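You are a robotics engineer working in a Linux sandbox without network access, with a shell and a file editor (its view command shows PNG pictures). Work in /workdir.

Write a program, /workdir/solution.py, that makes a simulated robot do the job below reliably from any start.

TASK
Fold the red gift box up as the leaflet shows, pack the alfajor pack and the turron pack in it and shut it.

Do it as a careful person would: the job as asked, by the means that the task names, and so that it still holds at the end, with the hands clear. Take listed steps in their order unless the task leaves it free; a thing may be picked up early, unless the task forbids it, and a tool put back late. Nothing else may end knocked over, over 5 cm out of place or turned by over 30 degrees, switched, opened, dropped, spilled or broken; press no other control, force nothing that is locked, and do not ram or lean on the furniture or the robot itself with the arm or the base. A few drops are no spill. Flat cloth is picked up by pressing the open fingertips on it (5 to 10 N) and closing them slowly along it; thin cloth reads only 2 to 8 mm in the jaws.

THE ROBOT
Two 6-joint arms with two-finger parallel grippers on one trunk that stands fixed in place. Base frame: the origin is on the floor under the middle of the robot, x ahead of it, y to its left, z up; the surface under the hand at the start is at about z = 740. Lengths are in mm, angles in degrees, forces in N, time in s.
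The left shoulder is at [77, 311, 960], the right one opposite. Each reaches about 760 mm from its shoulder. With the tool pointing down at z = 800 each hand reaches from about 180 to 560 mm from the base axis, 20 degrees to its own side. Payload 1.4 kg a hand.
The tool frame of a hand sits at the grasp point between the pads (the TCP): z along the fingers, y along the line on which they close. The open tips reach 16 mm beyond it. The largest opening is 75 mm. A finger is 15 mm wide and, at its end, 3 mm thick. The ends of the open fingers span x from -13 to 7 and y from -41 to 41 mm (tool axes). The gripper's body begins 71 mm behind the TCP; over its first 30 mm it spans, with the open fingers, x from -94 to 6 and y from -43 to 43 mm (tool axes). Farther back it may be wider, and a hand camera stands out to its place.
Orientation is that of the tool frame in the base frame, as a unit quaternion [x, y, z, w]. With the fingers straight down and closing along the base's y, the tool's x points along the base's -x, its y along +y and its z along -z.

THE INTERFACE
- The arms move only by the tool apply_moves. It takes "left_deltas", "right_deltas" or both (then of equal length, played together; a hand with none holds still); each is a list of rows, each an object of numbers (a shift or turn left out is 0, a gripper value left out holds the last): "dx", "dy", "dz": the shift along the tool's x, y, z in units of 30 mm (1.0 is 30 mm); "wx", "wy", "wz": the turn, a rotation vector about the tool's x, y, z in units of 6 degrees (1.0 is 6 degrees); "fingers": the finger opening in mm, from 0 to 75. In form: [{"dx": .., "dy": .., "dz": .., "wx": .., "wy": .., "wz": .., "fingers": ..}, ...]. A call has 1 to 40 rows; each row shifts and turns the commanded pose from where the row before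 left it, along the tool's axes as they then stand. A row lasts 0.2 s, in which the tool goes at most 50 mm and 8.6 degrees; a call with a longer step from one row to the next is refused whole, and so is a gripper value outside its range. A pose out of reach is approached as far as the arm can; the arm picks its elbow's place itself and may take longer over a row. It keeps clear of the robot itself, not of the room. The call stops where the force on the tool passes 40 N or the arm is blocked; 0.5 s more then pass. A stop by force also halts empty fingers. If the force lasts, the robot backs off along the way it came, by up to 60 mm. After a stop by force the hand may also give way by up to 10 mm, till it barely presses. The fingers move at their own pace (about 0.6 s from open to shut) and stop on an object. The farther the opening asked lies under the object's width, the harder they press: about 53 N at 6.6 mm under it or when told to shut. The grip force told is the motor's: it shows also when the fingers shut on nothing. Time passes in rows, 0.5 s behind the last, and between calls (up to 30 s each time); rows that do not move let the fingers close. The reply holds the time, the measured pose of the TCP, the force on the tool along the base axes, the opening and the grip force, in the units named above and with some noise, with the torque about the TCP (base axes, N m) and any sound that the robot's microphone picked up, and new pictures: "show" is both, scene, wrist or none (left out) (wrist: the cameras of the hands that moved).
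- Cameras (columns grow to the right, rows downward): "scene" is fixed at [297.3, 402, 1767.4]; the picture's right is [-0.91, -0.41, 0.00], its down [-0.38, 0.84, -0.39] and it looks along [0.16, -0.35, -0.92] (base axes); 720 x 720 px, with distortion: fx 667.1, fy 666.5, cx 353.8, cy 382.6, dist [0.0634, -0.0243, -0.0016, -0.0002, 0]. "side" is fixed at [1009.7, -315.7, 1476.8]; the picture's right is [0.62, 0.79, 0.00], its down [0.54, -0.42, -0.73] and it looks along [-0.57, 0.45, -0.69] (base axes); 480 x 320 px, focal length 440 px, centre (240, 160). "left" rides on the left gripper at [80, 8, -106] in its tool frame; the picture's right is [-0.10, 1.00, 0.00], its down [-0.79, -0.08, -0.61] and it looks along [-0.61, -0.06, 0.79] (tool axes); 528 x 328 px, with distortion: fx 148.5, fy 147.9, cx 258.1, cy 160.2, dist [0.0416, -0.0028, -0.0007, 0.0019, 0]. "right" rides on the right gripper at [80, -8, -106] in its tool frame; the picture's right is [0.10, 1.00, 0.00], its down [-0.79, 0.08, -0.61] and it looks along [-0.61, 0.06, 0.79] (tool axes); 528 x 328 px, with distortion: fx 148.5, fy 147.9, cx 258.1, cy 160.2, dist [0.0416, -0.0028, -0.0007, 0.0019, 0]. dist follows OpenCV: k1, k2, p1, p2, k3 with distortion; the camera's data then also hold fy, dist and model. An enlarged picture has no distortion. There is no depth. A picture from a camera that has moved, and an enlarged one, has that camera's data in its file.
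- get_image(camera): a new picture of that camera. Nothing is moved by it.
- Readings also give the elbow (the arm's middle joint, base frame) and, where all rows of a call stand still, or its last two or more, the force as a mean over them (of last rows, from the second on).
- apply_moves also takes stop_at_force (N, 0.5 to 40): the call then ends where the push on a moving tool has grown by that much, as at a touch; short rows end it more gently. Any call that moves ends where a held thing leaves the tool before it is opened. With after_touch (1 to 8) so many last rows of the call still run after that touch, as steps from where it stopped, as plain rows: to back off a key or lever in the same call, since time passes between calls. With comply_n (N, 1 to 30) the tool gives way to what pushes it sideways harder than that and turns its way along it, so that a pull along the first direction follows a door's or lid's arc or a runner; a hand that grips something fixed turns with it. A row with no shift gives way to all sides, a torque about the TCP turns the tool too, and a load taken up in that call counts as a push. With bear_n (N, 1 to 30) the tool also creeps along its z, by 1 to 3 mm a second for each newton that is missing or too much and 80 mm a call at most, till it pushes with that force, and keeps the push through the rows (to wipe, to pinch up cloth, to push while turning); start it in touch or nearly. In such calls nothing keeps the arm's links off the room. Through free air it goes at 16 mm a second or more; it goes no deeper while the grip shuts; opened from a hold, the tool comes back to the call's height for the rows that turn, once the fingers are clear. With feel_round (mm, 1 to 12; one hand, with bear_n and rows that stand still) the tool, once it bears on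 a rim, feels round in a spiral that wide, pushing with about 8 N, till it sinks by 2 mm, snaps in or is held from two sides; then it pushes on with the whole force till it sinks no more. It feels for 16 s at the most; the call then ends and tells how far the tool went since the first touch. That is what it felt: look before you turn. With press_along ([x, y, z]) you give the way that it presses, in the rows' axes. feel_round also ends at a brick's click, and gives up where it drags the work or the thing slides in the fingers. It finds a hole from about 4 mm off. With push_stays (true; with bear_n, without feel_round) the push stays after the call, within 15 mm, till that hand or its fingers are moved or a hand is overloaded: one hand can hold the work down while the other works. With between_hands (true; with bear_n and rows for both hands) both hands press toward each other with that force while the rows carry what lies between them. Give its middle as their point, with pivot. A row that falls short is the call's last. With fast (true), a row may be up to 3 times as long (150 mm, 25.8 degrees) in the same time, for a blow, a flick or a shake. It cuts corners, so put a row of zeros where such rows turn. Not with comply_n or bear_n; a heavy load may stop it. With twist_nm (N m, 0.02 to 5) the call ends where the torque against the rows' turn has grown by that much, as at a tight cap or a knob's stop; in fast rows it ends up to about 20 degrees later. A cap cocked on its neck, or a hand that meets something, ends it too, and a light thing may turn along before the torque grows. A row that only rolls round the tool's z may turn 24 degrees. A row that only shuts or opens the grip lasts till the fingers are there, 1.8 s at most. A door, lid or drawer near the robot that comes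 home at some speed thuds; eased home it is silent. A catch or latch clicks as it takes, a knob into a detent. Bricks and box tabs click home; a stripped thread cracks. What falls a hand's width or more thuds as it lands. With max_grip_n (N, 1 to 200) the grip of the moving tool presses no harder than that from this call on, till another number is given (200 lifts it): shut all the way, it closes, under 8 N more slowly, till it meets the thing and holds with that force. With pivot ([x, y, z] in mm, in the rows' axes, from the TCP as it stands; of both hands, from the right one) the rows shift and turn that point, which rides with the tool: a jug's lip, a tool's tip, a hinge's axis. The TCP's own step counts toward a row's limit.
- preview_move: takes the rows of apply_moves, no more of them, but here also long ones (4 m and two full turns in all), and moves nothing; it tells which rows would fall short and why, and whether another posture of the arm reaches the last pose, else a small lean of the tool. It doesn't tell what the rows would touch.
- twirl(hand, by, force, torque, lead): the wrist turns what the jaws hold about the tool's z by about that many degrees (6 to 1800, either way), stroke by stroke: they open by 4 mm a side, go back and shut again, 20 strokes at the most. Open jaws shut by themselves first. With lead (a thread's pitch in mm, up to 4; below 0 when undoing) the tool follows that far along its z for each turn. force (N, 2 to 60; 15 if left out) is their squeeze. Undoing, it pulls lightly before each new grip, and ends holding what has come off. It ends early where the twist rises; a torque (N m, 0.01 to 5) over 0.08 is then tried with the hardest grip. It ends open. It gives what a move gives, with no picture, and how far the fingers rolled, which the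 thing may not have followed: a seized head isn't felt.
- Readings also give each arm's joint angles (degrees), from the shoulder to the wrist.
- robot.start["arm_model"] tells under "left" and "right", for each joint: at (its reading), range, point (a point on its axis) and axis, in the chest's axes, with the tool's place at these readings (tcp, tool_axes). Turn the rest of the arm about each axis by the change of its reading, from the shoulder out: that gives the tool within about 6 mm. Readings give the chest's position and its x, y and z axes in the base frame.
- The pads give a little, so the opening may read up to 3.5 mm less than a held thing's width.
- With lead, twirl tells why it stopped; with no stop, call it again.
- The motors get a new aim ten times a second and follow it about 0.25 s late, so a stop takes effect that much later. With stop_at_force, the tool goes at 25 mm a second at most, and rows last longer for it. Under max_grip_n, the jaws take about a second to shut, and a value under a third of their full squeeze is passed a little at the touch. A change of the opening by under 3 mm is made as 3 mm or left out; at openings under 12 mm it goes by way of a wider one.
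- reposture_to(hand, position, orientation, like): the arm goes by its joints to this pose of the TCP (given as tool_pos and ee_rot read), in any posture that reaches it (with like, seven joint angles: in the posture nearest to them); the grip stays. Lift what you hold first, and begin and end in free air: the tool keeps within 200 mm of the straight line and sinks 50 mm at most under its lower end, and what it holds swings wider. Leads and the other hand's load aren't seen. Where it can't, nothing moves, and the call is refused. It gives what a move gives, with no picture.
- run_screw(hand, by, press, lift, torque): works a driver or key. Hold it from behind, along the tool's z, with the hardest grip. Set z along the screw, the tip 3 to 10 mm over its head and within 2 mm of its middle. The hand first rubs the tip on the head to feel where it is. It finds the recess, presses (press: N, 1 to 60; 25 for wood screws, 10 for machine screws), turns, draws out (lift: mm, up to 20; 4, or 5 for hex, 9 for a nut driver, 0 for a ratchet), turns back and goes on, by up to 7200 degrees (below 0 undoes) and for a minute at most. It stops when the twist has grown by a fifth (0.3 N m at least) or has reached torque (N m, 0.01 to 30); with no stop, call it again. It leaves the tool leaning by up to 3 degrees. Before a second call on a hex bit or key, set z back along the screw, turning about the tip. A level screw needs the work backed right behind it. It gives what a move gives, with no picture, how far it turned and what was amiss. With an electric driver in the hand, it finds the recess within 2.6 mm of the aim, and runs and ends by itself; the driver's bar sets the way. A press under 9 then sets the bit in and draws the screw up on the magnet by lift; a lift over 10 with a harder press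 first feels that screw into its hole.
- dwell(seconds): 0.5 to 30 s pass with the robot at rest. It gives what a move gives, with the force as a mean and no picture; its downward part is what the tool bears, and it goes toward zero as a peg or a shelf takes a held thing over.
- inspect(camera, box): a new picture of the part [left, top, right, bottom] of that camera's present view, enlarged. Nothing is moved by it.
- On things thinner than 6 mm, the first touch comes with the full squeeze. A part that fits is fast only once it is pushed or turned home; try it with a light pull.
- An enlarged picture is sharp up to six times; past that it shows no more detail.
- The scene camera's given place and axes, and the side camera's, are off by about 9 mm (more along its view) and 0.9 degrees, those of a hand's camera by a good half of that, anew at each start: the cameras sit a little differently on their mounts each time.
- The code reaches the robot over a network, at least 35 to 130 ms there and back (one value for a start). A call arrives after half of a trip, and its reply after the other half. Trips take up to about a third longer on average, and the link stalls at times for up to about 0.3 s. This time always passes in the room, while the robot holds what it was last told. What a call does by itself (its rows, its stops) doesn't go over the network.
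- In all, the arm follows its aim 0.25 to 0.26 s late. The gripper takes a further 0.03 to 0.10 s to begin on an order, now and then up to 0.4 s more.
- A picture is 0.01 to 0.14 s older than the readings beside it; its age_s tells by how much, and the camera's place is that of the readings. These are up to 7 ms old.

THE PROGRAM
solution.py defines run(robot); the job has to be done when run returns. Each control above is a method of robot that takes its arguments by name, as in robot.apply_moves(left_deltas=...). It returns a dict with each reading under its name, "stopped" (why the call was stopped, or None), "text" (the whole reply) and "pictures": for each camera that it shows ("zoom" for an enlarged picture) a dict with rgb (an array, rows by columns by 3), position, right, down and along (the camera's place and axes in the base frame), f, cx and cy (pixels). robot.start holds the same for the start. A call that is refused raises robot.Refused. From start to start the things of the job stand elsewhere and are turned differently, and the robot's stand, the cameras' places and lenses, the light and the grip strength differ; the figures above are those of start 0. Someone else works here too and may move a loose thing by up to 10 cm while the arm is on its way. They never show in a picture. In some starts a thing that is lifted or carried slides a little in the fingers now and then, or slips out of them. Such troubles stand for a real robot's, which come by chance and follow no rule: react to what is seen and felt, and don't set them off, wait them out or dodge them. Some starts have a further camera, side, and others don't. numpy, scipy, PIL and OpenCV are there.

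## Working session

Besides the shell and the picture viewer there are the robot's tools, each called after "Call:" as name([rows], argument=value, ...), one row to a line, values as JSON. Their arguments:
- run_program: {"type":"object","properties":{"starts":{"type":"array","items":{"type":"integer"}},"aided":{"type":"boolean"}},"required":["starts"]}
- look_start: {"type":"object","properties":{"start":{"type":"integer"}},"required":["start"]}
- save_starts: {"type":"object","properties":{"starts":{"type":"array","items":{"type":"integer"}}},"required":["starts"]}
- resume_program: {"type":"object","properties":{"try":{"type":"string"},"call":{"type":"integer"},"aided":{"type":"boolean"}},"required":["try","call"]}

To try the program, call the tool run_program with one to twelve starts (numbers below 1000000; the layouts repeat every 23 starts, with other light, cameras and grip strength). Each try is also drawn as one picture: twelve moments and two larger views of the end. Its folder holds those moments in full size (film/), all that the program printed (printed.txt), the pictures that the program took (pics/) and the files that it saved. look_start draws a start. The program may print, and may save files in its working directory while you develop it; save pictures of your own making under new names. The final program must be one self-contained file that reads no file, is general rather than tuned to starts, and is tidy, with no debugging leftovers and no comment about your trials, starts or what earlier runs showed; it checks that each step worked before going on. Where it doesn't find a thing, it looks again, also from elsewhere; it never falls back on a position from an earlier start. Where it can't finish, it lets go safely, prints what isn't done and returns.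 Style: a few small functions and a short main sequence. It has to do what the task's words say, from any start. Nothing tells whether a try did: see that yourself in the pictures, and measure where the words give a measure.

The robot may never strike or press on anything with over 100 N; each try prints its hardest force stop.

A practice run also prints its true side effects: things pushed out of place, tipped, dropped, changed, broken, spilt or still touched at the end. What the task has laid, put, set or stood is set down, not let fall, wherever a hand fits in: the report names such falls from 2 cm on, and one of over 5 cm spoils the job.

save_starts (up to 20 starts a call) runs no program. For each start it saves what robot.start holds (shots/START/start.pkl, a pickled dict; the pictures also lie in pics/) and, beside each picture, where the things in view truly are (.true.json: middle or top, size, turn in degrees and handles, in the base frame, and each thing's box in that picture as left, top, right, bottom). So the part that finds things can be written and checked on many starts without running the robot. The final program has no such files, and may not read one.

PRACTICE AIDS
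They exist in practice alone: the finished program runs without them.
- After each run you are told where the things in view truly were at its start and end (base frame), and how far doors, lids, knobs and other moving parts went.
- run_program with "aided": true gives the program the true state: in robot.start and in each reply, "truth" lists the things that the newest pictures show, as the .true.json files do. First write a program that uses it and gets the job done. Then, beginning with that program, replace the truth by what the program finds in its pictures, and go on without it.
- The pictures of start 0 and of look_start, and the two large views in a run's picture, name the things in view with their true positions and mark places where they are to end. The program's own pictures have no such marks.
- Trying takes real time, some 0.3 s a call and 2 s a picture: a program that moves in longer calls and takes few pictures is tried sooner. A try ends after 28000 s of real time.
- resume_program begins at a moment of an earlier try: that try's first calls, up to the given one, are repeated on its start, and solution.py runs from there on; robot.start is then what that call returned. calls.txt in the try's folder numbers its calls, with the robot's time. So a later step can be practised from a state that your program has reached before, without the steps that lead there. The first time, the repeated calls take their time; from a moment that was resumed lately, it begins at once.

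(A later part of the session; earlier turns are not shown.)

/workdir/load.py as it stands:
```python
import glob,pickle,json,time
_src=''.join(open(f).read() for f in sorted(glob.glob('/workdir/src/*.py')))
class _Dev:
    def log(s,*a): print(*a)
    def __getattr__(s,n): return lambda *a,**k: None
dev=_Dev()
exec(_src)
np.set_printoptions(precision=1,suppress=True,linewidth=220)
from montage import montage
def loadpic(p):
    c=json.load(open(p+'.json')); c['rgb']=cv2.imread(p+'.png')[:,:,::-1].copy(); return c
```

```bash
cd /workdir && cat src/f_pack.py src/g_lid.py src/z_main.py; cat dev.py; cat ov.sh lg.sh
```

```text
# ---------------------------------------------------------------- packing

PACK_TOP = [*product(range(-52, 53, 8), range(-24, 25, 8), [0])]
NUDGES = [(0, 0, 0)] + [(far * cos(way), far * sin(way), 0) for far in (25, 45) for way in (90, 270, 45, 135, 225, 315, 0, 180)]


def in_box(job, top):
    return (abs(place(inv(job.box), top[:3, 3])[:2]) < (90, 57)).all()


def overlooking(job, spot):
    """A pose from which the right hand's camera sees a spot in the box or on the table."""
    if in_box(job, spot):
        return Goal(job.box @ tool((0, -8, 113), (-sin(20), 0, -cos(20)), -X), 0)
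    return viewpoint(job.rig.right, spot[:3, 3] + 48 * Z, 10, 0, 0)


def find_pack(job, name):
    """A pack's top, as the scene camera has it, or else the right hand's camera from over the box and from places over the table."""
    rig, arm = job.rig, job.rig.right
    score, top = find_label(rig.scene_view(), name, MID_TABLE, 380)
    dev.packs()  #D
    dev.log("  scene label", name, round(score, 2), top[:3, 3], round(yaw_of(top)))  #D
    for spot in [job.box] + [on_table(x, y, 0) for y in (-90, -210, -330) for x in (500, 390)]:
        if score < SEEN:
            go(job, {arm: overlooking(job, spot)})
            view = rig.hand_view(arm)
            score, top = max((settle_label(view, name, raised(spot, height), 160) for height in (23, 35, 47)), key=itemgetter(0))
            dev.log("  hand label", name, round(score, 2), top[:3, 3], round(yaw_of(top)), np.degrees(top[2, :2]))  #D
    if score < SEEN:
        raise Failed(f"the {name} is not to be seen")
    return top


def astride(top, fingers, lift=0, ahead=0):
    """The fingers on both sides of a pack whose top has this pose, pointing down and along its x."""
    return Goal(top @ tool((ahead - 2, 0, lift - 14.5), (sin(38), 0, -cos(38)), X), fingers)


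def grip_room(job, top, others=()):
    """The room that the right arm's joints have, or that its hand has beside the box and other packs, when it takes a pack."""
    things = cKDTree(np.concatenate([card_points(job), *(place(other, PACK_TOP) for other in others)]))
    gap = things.query(place(astride(top, 72).pose, HAND))[0].min()
    return min(job.rig.right.room([astride(top, 72), astride(top, 72, 65, 5)]) + 5, gap - 14)


def nudge(job, top, target):
    """Slide a pack under the shut fingertips."""
    drag = 4.5 * unit((target - top)[:3, 3])
    job.rig.move({job.rig.right: [astride(top, 0, 50), astride(top, 0, 20), astride(top, 0, 18)._replace(force=-8 * Z),
                                  astride(target, 0, 18)._replace(force=drag - 8 * Z), astride(target, 0, 22), astride(target, 0, 60)]}, 12)


def grasp(job, top, fingers):
    """Go down on both sides of a pack and grip it. Returns whether it is held; if it is not, the hand has risen again."""
    rig, arm = job.rig, job.rig.right
    if in_box(job, top):
        go(job, {arm: astride(top, fingers, 65)})
    rig.move({arm: [astride(top, fingers, lift) for lift in (30, 0, 0)]})
    high = place(inv(top) @ arm.true(force=arm.force), TIP)[2] + 14.5
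    if high < 10:
        rig.move({arm: [astride(top, opening, max(high, 0)) for opening in (fingers, 0)]}, max_grip_n=20)
    if not 43 < arm.opening < 52:
        rig.move({arm: [astride(top, fingers, lift) for lift in (high, 65)]}, holding=False, max_grip_n=200)
    return 43 < arm.opening < 52


def pick_pack(job, name):
    """Grip a pack where a close look has it, after sliding it clear if the fingers have no room there; returns its top."""
    rig, arm = job.rig, job.rig.right
    top = find_pack(job, name)
    for lift in (65, 80, 65, 90, 55, 80, 65):
        top = max((top, top @ pose(turn=180 * Z)), key=lambda way: grip_room(job, way))
        boxed = in_box(job, top)
        go(job, {arm: overlooking(job, top) if boxed else within_reach(arm, (astride(top, 72, lift, ahead) for ahead in (-10, 5, 20)), 3)})
        view = rig.hand_view(arm)
        score, seen = settle_label(view, name, top, 110)
        dev.log("  close label", name, round(score, 2), seen[:3, 3], round(yaw_of(seen)), np.degrees(seen[2, :2]))  #D
        if score < SEEN:
            park(job, arm)
            top = find_pack(job, name)
            continue
        top, before = seen @ pose(turn=180 * Z * (seen[:3, 0] @ top[:3, 0] < 0)), top
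        others = [other for match, other in (find_label(view, label, top, 110) for label in LABELS if label != name) if match > SEEN - 0.1]
        free = first_good((top @ pose(by) for by in NUDGES), lambda way: grip_room(job, way, others), 0)
        dev.log("  room", round(grip_room(job, top, others), 1), len(others), (free - top)[:2, 3])  #D
        if np.linalg.norm(step(before, top), axis=1).max() > 20:
            continue
        if not boxed and not is_near(top, free, 1):
            nudge(job, top, free)
            top = free
        elif grasp(job, top, 58 if boxed else 72):
            return top
    raise Failed(f"the {name} cannot be gripped")


def packed(job, x):
    """Whether something hides the red floor at this place, where the walls let the scene camera look in."""
    view = job.rig.scene_view()
    eye = place(inv(job.box), view.pose[:3, 3])
    spots = np.array([*product(range(x - 16, x + 17, 4), range(-40, 51, 5), [CARD + 20])], float)
    at_rim = spots + (eye - spots) * 45 / (eye[2] - CARD - 20)
    spots = spots[(abs(at_rim[:, :2]) < (82, 54)).all(1)]
    dev.log("  packed", len(spots), np.percentile(sample(view.warm, view.project(place(job.box, spots))), (25, 50, 75)) * 100)  #D
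    return np.median(sample(view.warm, view.project(place(job.box, spots)))) < 0.33


def put_pack(job, name, x):
    """Lay the pack across the box with its end against the back wall, which leaves room for the flap at the front."""
    rig, arm = job.rig, job.rig.right

    def at(x, y, height, fingers=None):
        return astride(job.box @ pose((x, y, CARD + 20), 90 * Z), fingers, height)

    bring_to(job, station(job, 65, 115))
    top = pick_pack(job, name)
    way_back = [astride(top, 0, lift) for lift in (40, 5, 0)]
    try:
        rig.move({arm: way_back[:1]})
        locate(job, [], job.loose)
        if not in_box(job, top):
            way_back.insert(0, at(170, -15, 85))
            rig.move({arm: [way_back[0], at(x, -5, 85)]})
            way_back.insert(0, at(x, -5, 85))
            locate(job, [arm], job.loose)
            rig.move({arm: [at(x, 0, 80), at(x, 8, 73)]}, 15)
        rig.move({arm: [at(x, 8, 45), at(x, 14, 20), at(x, 13, -1)]}, 15)
    except rig.troubles:
        if 43 < arm.opening < 52:
            rig.move({arm: way_back})
        raise
    rig.move({arm: [at(x, 13, -1, 55), at(x, 13, -1), at(x, 3, 85), at(170, -50, 100)]}, holding=False, max_grip_n=200)
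    park(job, arm)
    locate(job, [], job.loose)
    if not packed(job, x):
        raise Failed(f"the {name} is not in its place in the box")


def pack_alfajor(job):
    put_pack(job, "alfajor", -31)


def pack_turron(job):
    put_pack(job, "turron", 31)


# ---------------------------------------------------------------- the lid

WINGS = "left wing", "right wing"


def panel_at(job, panel, angle, lid=0):
    return fold(job.box, {**job.angles, "lid": lid, panel: angle})[panel]


def fold_flap(job):
    arm = job.rig.right

    def on_flap(angle, fingers=0, back=0):
        return Goal(panel_at(job, "flap", angle) @ tool((48 + back, 269, CARD / 2), -X, Y), fingers)

    bring_to(job, station(job, 65, 115))
    hover(job, lambda: {arm: on_flap(job.angles["flap"], 50)}, 55, [arm])
    start = job.angles["flap"]
    job.rig.move({arm: [Goal(raised(on_flap(start).pose, 45)), on_flap(start, 50), on_flap(start)]})
    job.loose = ["lid", "flap"]
    if arm.opening < 1:
        raise Failed("the flap is not between the fingers")
    crease(job, arm, [*map(on_flap, np.linspace(start, 118, 9))], [on_flap(95), on_flap(68), on_flap(68, 24), on_flap(68, 24, 50)], 7)
    let_go(job, arm, 35)
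    confirm(job, {"flap": 65}, -100, [arm])
    job.loose = ["lid"]


def fold_wings(job):
    """Both at once, so that the box is not turned; they go past the right angle in turns, to keep the wrists apart."""
    rig = job.rig

    def on_wing(arm, angle, fingers=0, lift=0, steeper=0):
        s, angle = outward(arm), max(angle, job.angles.get(arm.name + " wing", 0))
        slope = np.interp(angle, (0, 30, 45, 60), (38, 24, 19, 16)) + steeper
        grip = tool((s * 113, 190, CARD / 2), (-s * cos(slope), -sin(slope), 0), Y)
        return Goal(panel_at(job, arm.name + " wing", angle) @ pose(lift * Y) @ grip, fingers)

    def both(*stages, **options):
        rig.move({arm: [on_wing(arm, *stage) for stage in stages] for arm in rig.arms}, **options)

    bring_to(job, station(job, 65, 115), 16)
    hover(job, lambda: {arm: on_wing(arm, 0, 44) for arm in rig.arms}, 60, rig.arms)
    both((0, 44, 50), (0, 44))
    both((0,), max_grip_n=15)
    job.loose = ["lid", *WINGS]
    if min(arm.opening for arm in rig.arms) < 1:
        raise Failed("a wing is not between the fingers")
    both((15,), (30,), (45,), (60,), (78,))
    for ahead in rig.arms:
        rig.move({arm: [on_wing(arm, angle if arm is ahead else 184 - angle) for angle in (92, 106)] for arm in rig.arms})
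        dev.zoom(job.rig, job.box[:3, 3], 200)  #D
        rig.wait(4)
    both((75,), (60,), (60, 20), (60, 20, 55, 9), max_grip_n=200)
    confirm(job, dict.fromkeys(WINGS, 60), -100, rig.arms)
    job.loose = ["lid"]


def lead_wings_in(job):
    """With a fingertip of each hand behind the lid and the other on a wing, tip the lid till the wings are between the side walls."""
    rig = job.rig

    def fork(arm, out, gap, fingers, lid=0, lift=0):
        s = outward(arm)
        lagging = panel_at(job, "lid", lid) @ about((0, 204, 0), min(0, 48 - lid) * X)
        return Goal(lagging @ tool((s * out, 204 + lift, fingers / 2 - gap), (-s * cos(33), -sin(33), 0), Y), fingers)

    def forks(*stages):
        rig.move({arm: [fork(arm, *stage) for stage in stages] for arm in rig.arms}, 12, holding=False)

    hover(job, lambda: {arm: fork(arm, 126, 8, 47) for arm in rig.arms}, 45, rig.arms)
    forks((126, 8, 47, 0, 30), (126, 8, 47), (93, 7, 47), (69, 4, 38))
    dev.zoom(job.rig, job.box[:3, 3], 200)  #D
    forks(*((69, 0, 34, lid) for lid in range(9, 46, 9)), (71, 0, 30, 54), (73, 0, 27, 61), (74, 0, 26, 68))
    dev.zoom(job.rig, job.box[:3, 3], 200)  #D
    rig.wait(6)
    forks((73, 0, 27, 58), (71, 4, 34, 46), (105, 8, 42, 42), (115, 8, 42, 25, 70))
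    job.angles["lid"], job.loose = 38, []
    confirm(job, dict.fromkeys(WINGS, 87), -100, rig.arms)
    dev.zoom(job.rig, job.box[:3, 3], 200)  #D


def side_look(job):
    """Measure the lid, which the right hand's camera sees in profile, and its flap."""
    rig, free = job.rig, ["lid", "flap"]
    locate(job)
    go(job, {rig.right: Goal(job.box @ tool((190, 0, 110), (-cos(28), 0.3, -sin(28)), Z), 75)})
    views = [rig.hand_view(rig.right), rig.scene_view()]
    for _ in range(2):
        job.angles = match_angles(views, job.box, job.angles, free)
    job.box, job.angles, points = fit_box(views, job.box, job.angles, free, 4, (7, 4, 2))
    dev.log("  side look", points, {k: round(job.angles[k]) for k in free})  #D


def shut_lid(job):
    """The left hand backs the box. One finger of the right bends the flap in; the other brings the lid down and presses it home."""
    rig = job.rig
    left, right = rig.arms

    def backing(gap, lift=0):
        return Goal(job.box @ tool((0, 66.5 + gap, 36 + lift), (sin(62), 0, -cos(62)), Y), 0)

    def fork(lid, flap, reach, on_lid=0, on_flap=3, gap=0):
        behind, ahead = pushing(lid - gap, np.interp(flap, (45, 100), (88, 76)), 0, on_lid), pushing(lid + flap, reach, 0, on_flap)
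        tip = np.array(ahead[:2]) + 114.8 * np.array([cos(lid), sin(lid)])
        rise, run = tip - behind[:2]
        span = np.hypot(rise, run) - 4
        return Touch(*tip, max(0, np.degrees(np.arctan2(-rise, run))), np.add(behind.force, ahead.force), span, -span / 2 - 2)

    def on_lid(lid, fingers, force):
        return pushing(lid, 76, 6, force)._replace(fingers=fingers, aside=fingers / 2 + 2)

    def plan():
        lid, back = job.angles["lid"], min(job.angles["lid"] - 2, 44)
        return across(job, right, "lid", -10, [
            [fork(lid, 45, 50, 0, 0, 3), *(fork(*stage) for stage in np.linspace((lid, 60, 51, 0, 2, 3), (back, 126, 46, 0, 3, 1), 7))],
            [fork(*stage) for stage in np.linspace((back + 5, 126, 45, 1.5), (71, 122, 36, 1.5), 7)],
            [fork(73, 106, 30, 1.5, 0), on_lid(75, 50, 2), on_lid(75, 75, 2), on_lid(84, 75, 4), on_lid(92, 75, 9)]], 48)

    side_look(job)
    go(job, {left: backing(30, 50)})
    rig.move({left: [backing(30), backing(10), backing(-6)]}, 15)
    hover(job, lambda: {right: plan()[0][0]}, 30, [right])
    bend, tuck, shut = plan()
    rig.move({right: bend}, 10, holding=False)
    dev.snap(job.rig, "right")  #D
    rig.move({right: tuck}, SLOW, holding=False)
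    dev.snap(job.rig, "right")  #D
    rig.move({right: shut}, SLOW, holding=False)
    rig.move({left: [backing(30), backing(40, 70)]})
    rig.wait(4)
    let_go(job, right, 60)
    job.angles.update(lid=90, flap=90)
    park(job, left)
    side_look(job)
    park(job, right)
    dev.zoom(job.rig, job.box[:3, 3], 200)  #D
    if job.angles["lid"] < 77:
        raise Failed("the lid is not shut")


# ---------------------------------------------------------------- the job

def clear_hands(job):
    """Open the hands, draw them back along their fingers and park them, as far as each of these can be done."""
    rig = job.rig
    with suppress(*rig.troubles):
        rig.move({arm: [Goal(arm.true(), min(75, arm.opening + 15))] for arm in rig.arms}, holding=False, max_grip_n=200)
    for arm in rig.arms:
        with suppress(*rig.troubles):
            rig.move({arm: within_reach(arm, [[Goal(arm.true() @ pose(-back * Z))] for back in (60, 30, 0)], 1)}, holding=False)
        with suppress(*rig.troubles):
            park(job, arm)


def attempt(job, action, tries=4):
    """Do a step, and begin it anew if it goes wrong. Returns what went wrong last, if it never worked."""
    for again in range(tries):
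        try:
            if again and job.box is not None:
                locate(job, [], job.loose)
            return action(job)
        except job.rig.troubles as trouble:
            dev.log("FAILED", action.__name__, trouble)  #D
            reason = str(trouble)
            if action.__name__ not in dev.retry: return reason  #D
            clear_hands(job)
    return reason


def run(robot):
    robot = dev.wrap(robot)  #D
    job = Job(robot)
    steps = [("finding the box", survey),
             ("calibrating the arms", learn_arms),
             ("loosening the front wall", loosen_front),
             ("loosening the tuck flap", loosen_flap),
             ("raising the back wall", raise_back_wall),
             ("raising the front wall", raise_front_wall),
             ("folding the left ears", fold_left_ears),
             ("folding the right ears", fold_right_ears),
             ("closing the right side", close_right_side),
             ("closing the left side", close_left_side),
             ("packing the alfajor", pack_alfajor),
             ("packing the turron", pack_turron),
             ("folding the tuck flap", fold_flap),
             ("folding the wings", fold_wings),
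             ("leading the wings in", lead_wings_in),
             ("shutting the lid", shut_lid)]
    steps = dev.begin(job, [(f.__name__, f) for _, f in steps])  #D
    for done, (name, action) in enumerate(steps):
        dev.save(name, job)  #D
        trouble = attempt(job, action)
        if trouble:
            print(f"Stopped while {name}: {trouble}. Not done: {', '.join(name for name, _ in steps[done:])}.")
            return
    dev.save("end", job)  #D
# dev-only helper, pasted in front of the program by build.py
import json as _json, pickle as _pickle, time as _time, numpy as _np
_np.set_printoptions(precision=1,suppress=True,linewidth=220)
def short(k): return k.replace(' wall','').replace('wall ','').replace('left ','L').replace('right ','R').replace('front ear','Fe').replace('back ear','Be').replace('lid wing','wing').replace('tuck ','')
class Dev:
    def __init__(s):
        s.f=open('log.txt','w'); s.calls=0; s.truth={}; s.clock=0; s.n=0; s.retry=RETRY; s.left={}; s.step=''
    def log(s,*a): print(f'[{s.calls} {s.clock:.0f}s]',*a,file=s.f,flush=True)
    def wrap(s,robot):
        class W:
            start=robot.start; Refused=robot.Refused
            def __getattr__(w,n):
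                def f(**kw):
                    cut=s.cut(kw) if DROP and n=='apply_moves' else None
                    r=getattr(robot,n)(**kw)
                    if cut: r=dict(r,stopped=f'stopped in row {cut}: the held thing left the tool (FORCED)'); s.log('!! forced drop',s.step,cut)
                    pass; s.calls+=1; s.clock=r.get('clock',s.clock)
                    for t in r.get('truth') or []: s.truth[t['name'].replace('red gift box ','')]=dict(t,call=s.calls)
                    for l in r['text'].split('\n'):
                        if any(k in l for k in('short','stopped','sound','click','heard','thud')): s.log('!!',l[:230])
                    return r
                return f
        return W()
    def cut(s,kw):
        if not s.step.startswith('pack') or 'right_deltas' not in kw: return
        rows=kw['right_deltas']
        if s.step not in s.left: s.left[s.step]=int(_np.random.default_rng(int(s.clock*1000)).integers(*DROP))
        import inspect
        if s.left[s.step]<0 or inspect.stack()[3].function!='put_pack' or 'max_grip_n' in kw: return
        k=s.left[s.step]; s.left[s.step]-=len(rows)
        if k<len(rows):
            kw['right_deltas']=rows[:k+1]+[dict(rows[min(k+1,len(rows)-1)],fingers=56.),dict(dx=0,fingers=56.)]; return k+1
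    def moved(s,rig,paths,reply):
        for arm in paths:
            T=arm.true(force=arm.force); g=paths[arm][-1].pose
            s.log('   ',arm.name[0].upper(),'tip',place(T,(1,0,16)),'off',place(T,(1,0,16))-place(g,(1,0,16)),'F',arm.force,'w',arm.opening,'g',round(reply[arm.name+'_grasp_force']))
    def saw(s,reply):
        T={k:t for k,t in s.truth.items() if t['call']==s.calls}
        if T and any(abs(t.get('now',0))>0.9 for t in T.values()):
            b=T.get('red gift box')
            s.log('    truth',(b['centre'],b['yaw'],b['tilt']) if b else '',' '.join(f"{short(k)}={t['now']:.0f}" for k,t in sorted(T.items()) if abs(t.get('now',0))>1.9))
    def packs(s):
        for k,t in s.truth.items():
            if ('alfajor' in k or 'turron' in k) and t['call']==s.calls: s.log('    truth',k,t.get('centre') or t.get('top'),t.get('yaw'),t.get('tilt'))
    def keep(s,job,cam,v,free):
        d={k:x for k,x in vars(v).items() if k not in('rgb','red','warm','card')}
        _pickle.dump(dict(view=d,jpg=cv2.imencode('.jpg',v.rgb[...,::-1].astype('uint8'),[cv2.IMWRITE_JPEG_QUALITY,97,cv2.IMWRITE_JPEG_SAMPLING_FACTOR,0x111111])[1],box=job.box,angles=job.angles,free=list(free),reads=[a.read for a in job.rig.arms],tools=[a.true() for a in job.rig.arms],truth=s.truth,step=s.step),open(f'look_{s.calls:03d}_{cam}.pkl','wb'))
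    def lock(s,rig,arm):
        if not LOCKLOG: return
        t={x['name'].replace('red gift box ',''):x.get('now') for x in rig.robot.get_image(camera='left').get('truth') or []}
        o,tp,i=(t.get(arm.name+k,_np.nan) for k in(' outer wall',' wall top',' inner wall'))
        a=_np.radians(_np.cumsum([o-90,tp,i])); L=_np.array([65.1,6.8,62.9])
        s.log(f"      lock {o} {tp} {i} u {L@_np.sin(a):.2f} z {1.5+L@_np.cos(a):.2f} walls {t.get('front wall')} {t.get('back wall')}")
        if tp>79.6: rig.clicks=max(rig.clicks,2+2*(arm is rig.left))
    def snap(s,rig,*cams):
        if QUIET: return
        for c in cams: s.saw(rig.robot.get_image(camera=c))
    def zoom(s,rig,point,mm=160,cam='scene'):
        if QUIET or cam not in rig.robot.start['pictures'] and cam not in s.cams: return
        v=s.cams[cam]; u,w=v.project(point); h=v.focal[0]*mm/_np.linalg.norm(point-v.pose[:3,3]); H,W=v.red.shape
        s.saw(rig.robot.inspect(camera=cam,box=[int(max(0,u-h)),int(max(0,w-h)),int(min(W,u+h)),int(min(H,w+h))]))
    def save(s,name,job):
        rig=job.rig; s.step=name
        st=dict(calls=s.calls,name=name,clicks=rig.clicks,scene=rig.scene_pose,arms=[{k:v for k,v in vars(a).items()} for a in rig.arms],job={k:v for k,v in vars(job).items() if k!='rig'},
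                cams={k:{a:b for a,b in vars(v).items() if a not in('rgb','red','warm','card')}|{'shape':v.red.shape} for k,v in s.cams.items()})
        _pickle.dump(st,open(f'state_{name}.pkl','wb')); s.log('=== state before',name,'call',s.calls)
    def begin(s,job,steps):
        rig=job.rig; r=rig.robot.start
        s.cams={k:View(p) for k,p in (r.get('pictures') or {}).items() if k in('scene','side')}
        first=0
        if r['clock']>1:
            key=_np.r_[r['left_tool_pos'],r['right_tool_pos']]
            st=min((_pickle.loads(b) for b in STATES),key=lambda t:_np.linalg.norm(_np.r_[t['arms'][0]['read'][:3,3],t['arms'][1]['read'][:3,3]]-key))
            rig.scene_pose=st['scene']; rig.clicks=st.get('clicks',2*(st['name']=='close_left_side')); s.calls=st['calls']
            for a,d in zip(rig.arms,st['arms']):
                vars(a).update(d)
                if 'drops' in d: a.drop=_np.median(a.__dict__.pop('drops') or [0])
            vars(job).update(st['job']); first=[n for n,_ in steps].index(FIRST or st['name'])
            for k,d in st['cams'].items():
                v=View.__new__(View); vars(v).update(d); v.red=_np.zeros(d['shape']); s.cams[k]=v
        last=[n for n,_ in steps].index(LAST)+1 if LAST else len(steps)
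        return steps[first:last]
dev=Dev()
#!/bin/bash
# ov.sh <run no>: failures and sounds per start
for d in /workdir/runs/$1*; do echo "${d##*/}: $(grep -E "FAILED|!!| room |before end" $d/log.txt | grep -v "click, click" | sed -E 's/=== state before //; s/ call [0-9]+//; s/ \(the readings.*//; s/the commanded pose.*//; s/  +/ /g' | cut -c1-130 | tr '\n' ';')"; done
#!/bin/bash
# lg.sh <run glob, e.g. 050_start6> [from step] [to step]   (V=grep -v pattern, W=width, KEEP=x)
d=$(ls -d /workdir/runs/*$1 | tail -1); echo $d $(date +%T)
awk -v a="${2:-.}" -v b="${3:-NEVER}" '/=== state before/{ if($0~b && on) exit; if($0~a) on=1 } on' $d/log.txt | grep -v -E "${V:-^$}" | sed -E "s/  */ /g; s/ (LBe|LFe|RBe|RFe|Linner|Louter|Ltop|Rinner|Router|Rtop|back|front)=(8[7-9]|9[0-2])${KEEP}//g; s/\[ /[/g" | cut -c1-${W:-230}
```

```bash
cd /workdir && cp -r src src_073 && export OMP_NUM_THREADS=1 && cat t75.py && python3 t75.py 2>&1 | tail -40; cat ed.py; cat build.py
```

```text
exec(open('load.py').read())
import re
for d in sorted(glob.glob('runs/07[23]*')):
    L=open(d+'/log.txt').read()
    m=re.search(r'truth \(\[([\d.]+), ([-\d.]+).*?\], ([-\d.]+).*\n.*scene fit \[ *([\d.]+) +([-\d.]+) *\] ([-\d.]+)',L[L.index('before raise_back'):])
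    tx,ty,ta,x,y,a=map(float,m.groups())
    st=pickle.load(open(d+'/state_loosen_front.pkl','rb'))
    out=[]
    for s,nm,sd in zip(st['arms'],('left','right'),(1,-1)):
        arm=Arm(nm,sd); arm.errors=s['errors']
        q=arm.joints(tool((430,80,790),-Z,X))
        out.append((arm.errors[6:8],(arm.placed(q)-arm.chain(q)[-1])[:2,3]))
    print(d[5:],'offset',np.array([x-tx,y-ty,a-ta]),'base',out[0][0],out[1][0],'tool',out[0][1],out[1][1])
072_start121 offset [  1.1 -13.7   2.1] base [ -9.3 -26. ] [ 12.8 -29.7] tool [  3.2 -15.2] [nan nan]
072_start122 offset [ 6.4  1.1 -1.2] base [-2.   8.5] [3.  7.9] tool [ 4.6 -2. ] [nan nan]
072_start123 offset [-6.8 16.1  0.1] base [-25.6  13.4] [-0.5 11.2] tool [-8.2  7.7] [nan nan]
072_start124 offset [ 9.8  4.6 -0.3] base [22.9  2.2] [5.4 6. ] tool [ 9.7 11.4] [nan nan]
072_start125 offset [-15.7  -1.1   1.1] base [-18.5  -8.2] [-11.6  -0.1] tool [-14.   -2.9] [nan nan]
072_start126 offset [-15.1  -4.8  -0.6] base [-24.4  -3.2] [-27.8  -5.9] tool [-15.8 -11.3] [nan nan]
072_start134 offset [  9.7 -15.    1.8] base [  1.3 -24.5] [ 19.1 -22.4] tool [  9.8 -13.4] [nan nan]
072_start140 offset [33.5  1.2 -2.2] base [23.  15.2] [15.6 10.7] tool [29.1 -6.5] [nan nan]
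072_start141 offset [12.6 10.4  1.2] base [27.8 -0.1] [22.   3.1] tool [16.  23.2] [nan nan]
072_start142 offset [16.2  0.6  0.2] base [ 8.7 -4.7] [11.8  0.4] tool [15.3 -2.6] [nan nan]
072_start143 offset [5.5 1.1 1.7] base [ 8.1 -7.3] [25.3 -5.9] tool [6.5 6.1] [nan nan]
072_start158 offset [11.6 -6.7  0.1] base [19.1 -9.6] [ 21.  -12.1] tool [13.5 -1.9] [nan nan]
073_start184 offset [-15.4  -0.9   0. ] base [-13.1  -3.3] [-13.1  -0.1] tool [-13.5   1.1] [nan nan]
073_start185 offset [-4.8 26.5 -0.5] base [17.1 31.6] [-17.6  30.6] tool [-2.7 36. ] [nan nan]
073_start186 offset [-18.5   5.6  -1.4] base [-27.7  20.6] [-36.7  11.8] tool [-23.   -3.2] [nan nan]
073_start187 offset [-29.7  -3.8  -2.7] base [-2.4  6.3] [-47.2  12.1] tool [-29.2   6.5] [nan nan]
073_start188 offset [ -3.8 -10.7   0.7] base [-11.2 -18.8] [ -9.1 -11.7] tool [ -3.4 -15.2] [nan nan]
073_start189 offset [14.1  1.9  1.5] base [18.2 -6.3] [37.7 -4.3] tool [15.4  6.6] [nan nan]
073_start190 offset [10.5  6.3  2.1] base [-1.  -2.6] [18.6 -6.1] tool [10.2  4.7] [nan nan]
073_start191 offset [-11.   13.3  -1.3] base [-17.9  17.5] [-11.7  18.4] tool [-11.1   9.5] [nan nan]
073_start192 offset [40.4 25.2  0.9] base [19.1 18.4] [43.3 19.9] tool [40.6 13.9] [nan nan]
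073_start193 offset [ 5.4  4.9 -0.3] base [20.4  0.1] [0.2 4.6] tool [ 6.2 10. ] [nan nan]
073_start194 offset [ 7.6 14.5  1. ] base [3.4 8.6] [11.8 15.8] tool [ 8.1 13.1] [nan nan]
073_start195 offset [12.5  3.8 -0.3] base [4.4 4.2] [0.9 3.5] tool [13.7 -2.7] [nan nan]
def sub(f,a,b):
    f=f if '/' in f or f.endswith('.py') else [x for x in __import__('glob').glob('/workdir/src/*.py') if x.split('/')[-1][0]==f][0]
    s=open(f).read(); assert s.count(a)==1,(f,a,s.count(a)); open(f,'w').write(s.replace(a,b))
"""build.py [final] [last=<step name>] [state.pkl ...]"""
import sys,glob
args=sys.argv[1:]
src=''.join(open(f).read() for f in sorted(glob.glob('src/*.py')))
if 'final' in args:
    out=''.join(l for l in src.splitlines(True) if not l.rstrip().endswith('#D'))
else:
    last=next((a[5:] for a in args if a.startswith('last=')),None)
    states=[open(a,'rb').read() for a in args if a.endswith('.pkl')]
    retry=next((a[6:] for a in args if a.startswith('retry=')),'loosen_front loosen_flap')
    if retry=='all': retry=' '.join(l[4:].split('(')[0] for l in src.splitlines() if l.startswith('def '))
    first=next((a[6:] for a in args if a.startswith('first=')),None)
    drop=next((eval(a[5:]) for a in args if a.startswith('drop=')),None)
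    out=f'QUIET={"quiet" in args}\n'+f'LOCKLOG={"locklog" in args}\n'+f'DROP={drop!r}\nFIRST={first!r}\n'+f'RETRY={retry!r}\nLAST={last!r}\nSTATES={states!r}\n'+open('dev.py').read()+src
open('solution.py','w').write(out); compile(out,'solution.py','exec'); print(len(out.splitlines()),'lines')
```

```bash
cd /workdir && V='^\[[0-9]+ [0-9]+s\] +[LR] tip' ./lg.sh 073_start192 shut_lid; cat t76.py; cat t77.py
```

```text
/workdir/runs/073_start192 07:25:31
[294 574s] === state before shut_lid call 294
[295 574s] truth ([398.0, 48.0, 741.0], -81.0, 0) Linner=98 Lwing=87 Ltop=81 lid=35 Rinner=98 Rwing=87 Rtop=81 flap=63
[295 574s] scene fit [433.6 71.6] -80.6 [167, 167, 170] {}
[297 578s] truth ([398.0, 48.0, 741.0], -81.0, 0) Linner=98 Lwing=87 Ltop=81 lid=35 Rinner=98 Rwing=87 Rtop=81 flap=63
[298 578s] truth ([398.0, 48.0, 741.0], -81.0, 0) Linner=98 Lwing=87 Ltop=81 lid=35 Rinner=98 Rwing=87 Rtop=81 flap=63
[298 578s] side look 269 {'lid': 38, 'flap': 53}
[302 586s] truth ([388.0, 45.0, 741.0], -79.0, 0) Linner=98 Lwing=87 Ltop=81 lid=35 Rinner=98 flap=63
[302 586s] scene fit [443.5 74.8] -79.9 [65, 65, 59] {}
[303 586s] truth ([388.0, 45.0, 741.0], -79.0, 0) Linner=98 Lwing=87 Ltop=81 lid=35 Rinner=98 flap=63
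[303 586s] hand fit [442.1 71.6] -79.5 11 {}
[311 610s] truth ([380.0, 44.0, 741.0], -79.0, 0) Linner=98 Lwing=88 Ltop=81 lid=59 Rinner=98 Rwing=88 Rtop=81 flap=70
[311 610s] scene fit [421.4 69.9] -78.8 [109, 109, 47] {}
[313 612s] truth ([380.0, 44.0, 741.0], -79.0, 0) Lwing=88 lid=59 Rinner=98 Rwing=88 Rtop=81 flap=70
[314 612s] truth ([380.0, 44.0, 741.0], -79.0, 0) Lwing=88 lid=59 Rinner=98 Rwing=88 Rtop=81 flap=70
[314 612s] side look 242 {'lid': 61, 'flap': 64}
[315 616s] FAILED shut_lid the lid is not shut
[321 622s] truth ([380.0, 44.0, 741.0], -79.0, 0) Linner=98 Lwing=88 Ltop=81
[321 622s] scene fit [420.9 68.6] -78.7 [147, 147, 146] {}
[322 622s] truth ([380.0, 44.0, 741.0], -79.0, 0) Linner=98 Lwing=88 Ltop=81
[322 622s] scene fit [421.1 68.9] -78.5 [147, 147, 145] {}
[324 626s] truth ([380.0, 44.0, 741.0], -79.0, 0) Lwing=88 lid=59 Rinner=98 Rwing=88 Rtop=81 flap=70
[325 626s] truth ([380.0, 44.0, 741.0], -79.0, 0) Lwing=88 lid=59 Rinner=98 Rwing=88 Rtop=81 flap=70
[325 626s] side look 277 {'lid': 61, 'flap': 65}
[328 634s] !! right hand out of reach, approached as far as the arm can: row 6 (row 6: the arm would meet the other arm; short by 52.0 mm and 7.0 degrees)
[328 634s] FAILED shut_lid a move was cut short: a pose was out of reach
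[334 643s] truth ([373.0, 42.0, 741.0], -77.0, 0) Linner=98 Lwing=88 Ltop=81
[334 643s] scene fit [413.7 67.5] -76.8 [104, 104, 106] {}
[335 643s] truth ([373.0, 42.0, 741.0], -77.0, 0) Linner=98 Lwing=88 Ltop=81
[335 643s] scene fit [413.7 67.4] -76.8 [109, 109, 110] {}
[337 647s] truth ([373.0, 42.0, 741.0], -77.0, 0) Lwing=88 lid=58 Rinner=98 Rwing=88 Rtop=81 flap=70
[338 647s] truth ([373.0, 42.0, 741.0], -77.0, 0) Lwing=88 lid=58 Rinner=98 Rwing=88 Rtop=81 flap=70
[338 647s] side look 252 {'lid': 60, 'flap': 65}
[341 655s] !! right hand out of reach, approached as far as the arm can: row 6 (row 6: the arm would meet the other arm; short by 47.0 mm and 6.0 degrees)
[341 655s] FAILED shut_lid a move was cut short: a pose was out of reach
[347 663s] truth ([369.0, 41.0, 741.0], -76.0, 0) Linner=98 Lwing=88 Ltop=81
[347 663s] scene fit [409.7 65.7] -75.8 [114, 114, 119] {}
[348 663s] truth ([369.0, 41.0, 741.0], -76.0, 0) Linner=98 Lwing=88 Ltop=81
[348 663s] scene fit [409.8 65.6] -75.7 [121, 121, 122] {}
[350 668s] truth ([369.0, 41.0, 741.0], -76.0, 0) Lwing=88 lid=58 Rinner=98 Rwing=88 Rtop=81 flap=70
[351 668s] truth ([369.0, 41.0, 741.0], -76.0, 0) Lwing=88 lid=58 Rinner=98 Rwing=88 Rtop=81 flap=70
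[351 668s] side look 244 {'lid': 61, 'flap': 65}
[354 676s] !! right hand out of reach, approached as far as the arm can: row 6 (row 6: the arm would meet the other arm; short by 62.0 mm and 8.0 degrees)
[354 676s] FAILED shut_lid a move was cut short: a pose was out of reach
exec(open('load.py').read())
import re,os
def stated(c):
    T=pose(c['position']); T[:3,:3]=Rotation.from_matrix(np.c_[c['right'],c['down'],c['along']]).as_matrix(); return T
st0=pickle.load(open('shots/0/start.pkl','rb')); a=Arm('right',-1); a.take(st0); MOUNT=inv(a.read)@stated(st0['pictures']['right'])
C=[]
for d in sorted(glob.glob('runs/059*')+glob.glob('runs/07[23]*')):
    if not os.path.exists(d+'/state_pack_alfajor.pkl'): continue
    st=pickle.load(open(d+'/state_pack_alfajor.pkl','rb')); arm=Arm('right',-1); arm.errors=st['arms'][1]['errors']; arm.drop=st['arms'][1]['drop']
    L=open(d+'/log.txt').read()
    calls=[l.split() for l in open(d+'/calls.txt')]
    gi=[int(c[0]) for c in calls if c[-1] in('get_image','inspect')]
    pics=sorted(p for p in glob.glob(d+'/pics/*.json') if not p.split('/')[-1].startswith('000') and 'true' not in p)
    if len(gi)!=len(pics): print(d,len(gi),len(pics)); continue
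    pic=dict(zip(gi,pics)); T={}
    off=None
    for l in L.split('\n'):
        m=re.search(r'truth (\w+) pack \[([\d.]+), ([-\d.]+), ([\d.]+)\] (\S+) (\S+)',l)
        if m: T[m[1]]=np.array([float(x) for x in m.groups()[1:]])
        m=re.match(r'\[(\d+) .*(close|hand|scene) label (\w+) (\S+) \[ *([-\d.]+) +([-\d.]+)',l)
        if not m or m[3] not in T: continue
        if off is None: off=np.array([float(m[5]),float(m[6])])-T[m[3]][:2]
        p=pic[int(m[1])]; c=loadpic(p[:-5]); S=stated(c)
        P=st['scene'] if m[2]=='scene' else camera_pose(arm,S@inv(MOUNT),S)
        C.append(dict(pic=p[:-5],kind=m[2],name=m[3],old=float(m[4]),pose=P,truth={k:np.r_[t[:2]+off,t[2:]] for k,t in T.items()},at=np.array([float(m[5]),float(m[6])])))
pickle.dump(C,open('labelcases2.pkl','wb')); print(len(C),{k:sum(c['kind']==k for c in C) for k in('scene','close','hand')})
exec(open('load.py').read())
import sys
from multiprocessing import Pool
C=pickle.load(open('labelcases2.pkl','rb'))
old=detail
def norm(s,eps):
    def f(image,grid):
        d=old(image,grid)
        return d/np.sqrt(cv2.GaussianBlur((d*d).mean(2),(0,0),s/grid)+eps**2)[...,None]
    return f
V={'old':old,'8/.05':norm(8,.05),'8/.1':norm(8,.1),'14/.05':norm(14,.05),'5/.05':norm(5,.05)}
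def one(i):
    global detail
    c=C[i]; t=c['truth'][c['name']]
    if t[4]>3: return
    v=View(loadpic(c['pic'])); v.pose=c['pose']; top=pose((t[0],t[1],t[2]+10),t[3]*Z)
    px=v.project(place(top,[(-60,-32,0),(60,-32,0),(60,32,0),(-60,32,0)]))
    H,W=v.red.shape
    if (place(inv(v.pose),top[:3,3])[2]<30) or not((px>0)&(px<(W,H))).all(): vis=False
    else: vis=True
    w=View(loadpic(c['pic'])); w.pose=c['pose']
    m=np.zeros((H,W),np.uint8); cv2.fillPoly(m,[np.int32(px.clip(-2000,2000))],1)
    if m.any(): w.rgb[m>0]=w.rgb[m>0].mean(0)
    out=[]
    for k,f in V.items():
        detail=f
        s=match_label(v,c['name'],top,14,range(-6,7,2))[0] if vis else np.nan
        fs=find_label(w,c['name'],MID_TABLE if c['kind']=='scene' else top,380 if c['kind']=='scene' else 130)[0] if i%3==0 else np.nan
        out.append((s,fs))
    return c['kind'],c['name'],c['pic'],t[2],np.array(out)
with Pool(3) as P: R=[r for r in P.map(one,range(len(C))) if r]
pickle.dump(R,open('/tmp/t77.pkl','wb'))
np.set_printoptions(precision=2)
for kind in('scene','close','hand'):
  for name in LABELS:
    A=np.array([r[4] for r in R if r[0]==kind and r[1]==name and (r[3]>755 or kind!='scene')])
    print(kind,name,len(A))
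    for j,k in enumerate(V): print('   ',k,'true',np.nanpercentile(A[:,j,0],(0,5,15,50)),'false',np.nanpercentile(A[:,j,1],(50,90,100)))
```

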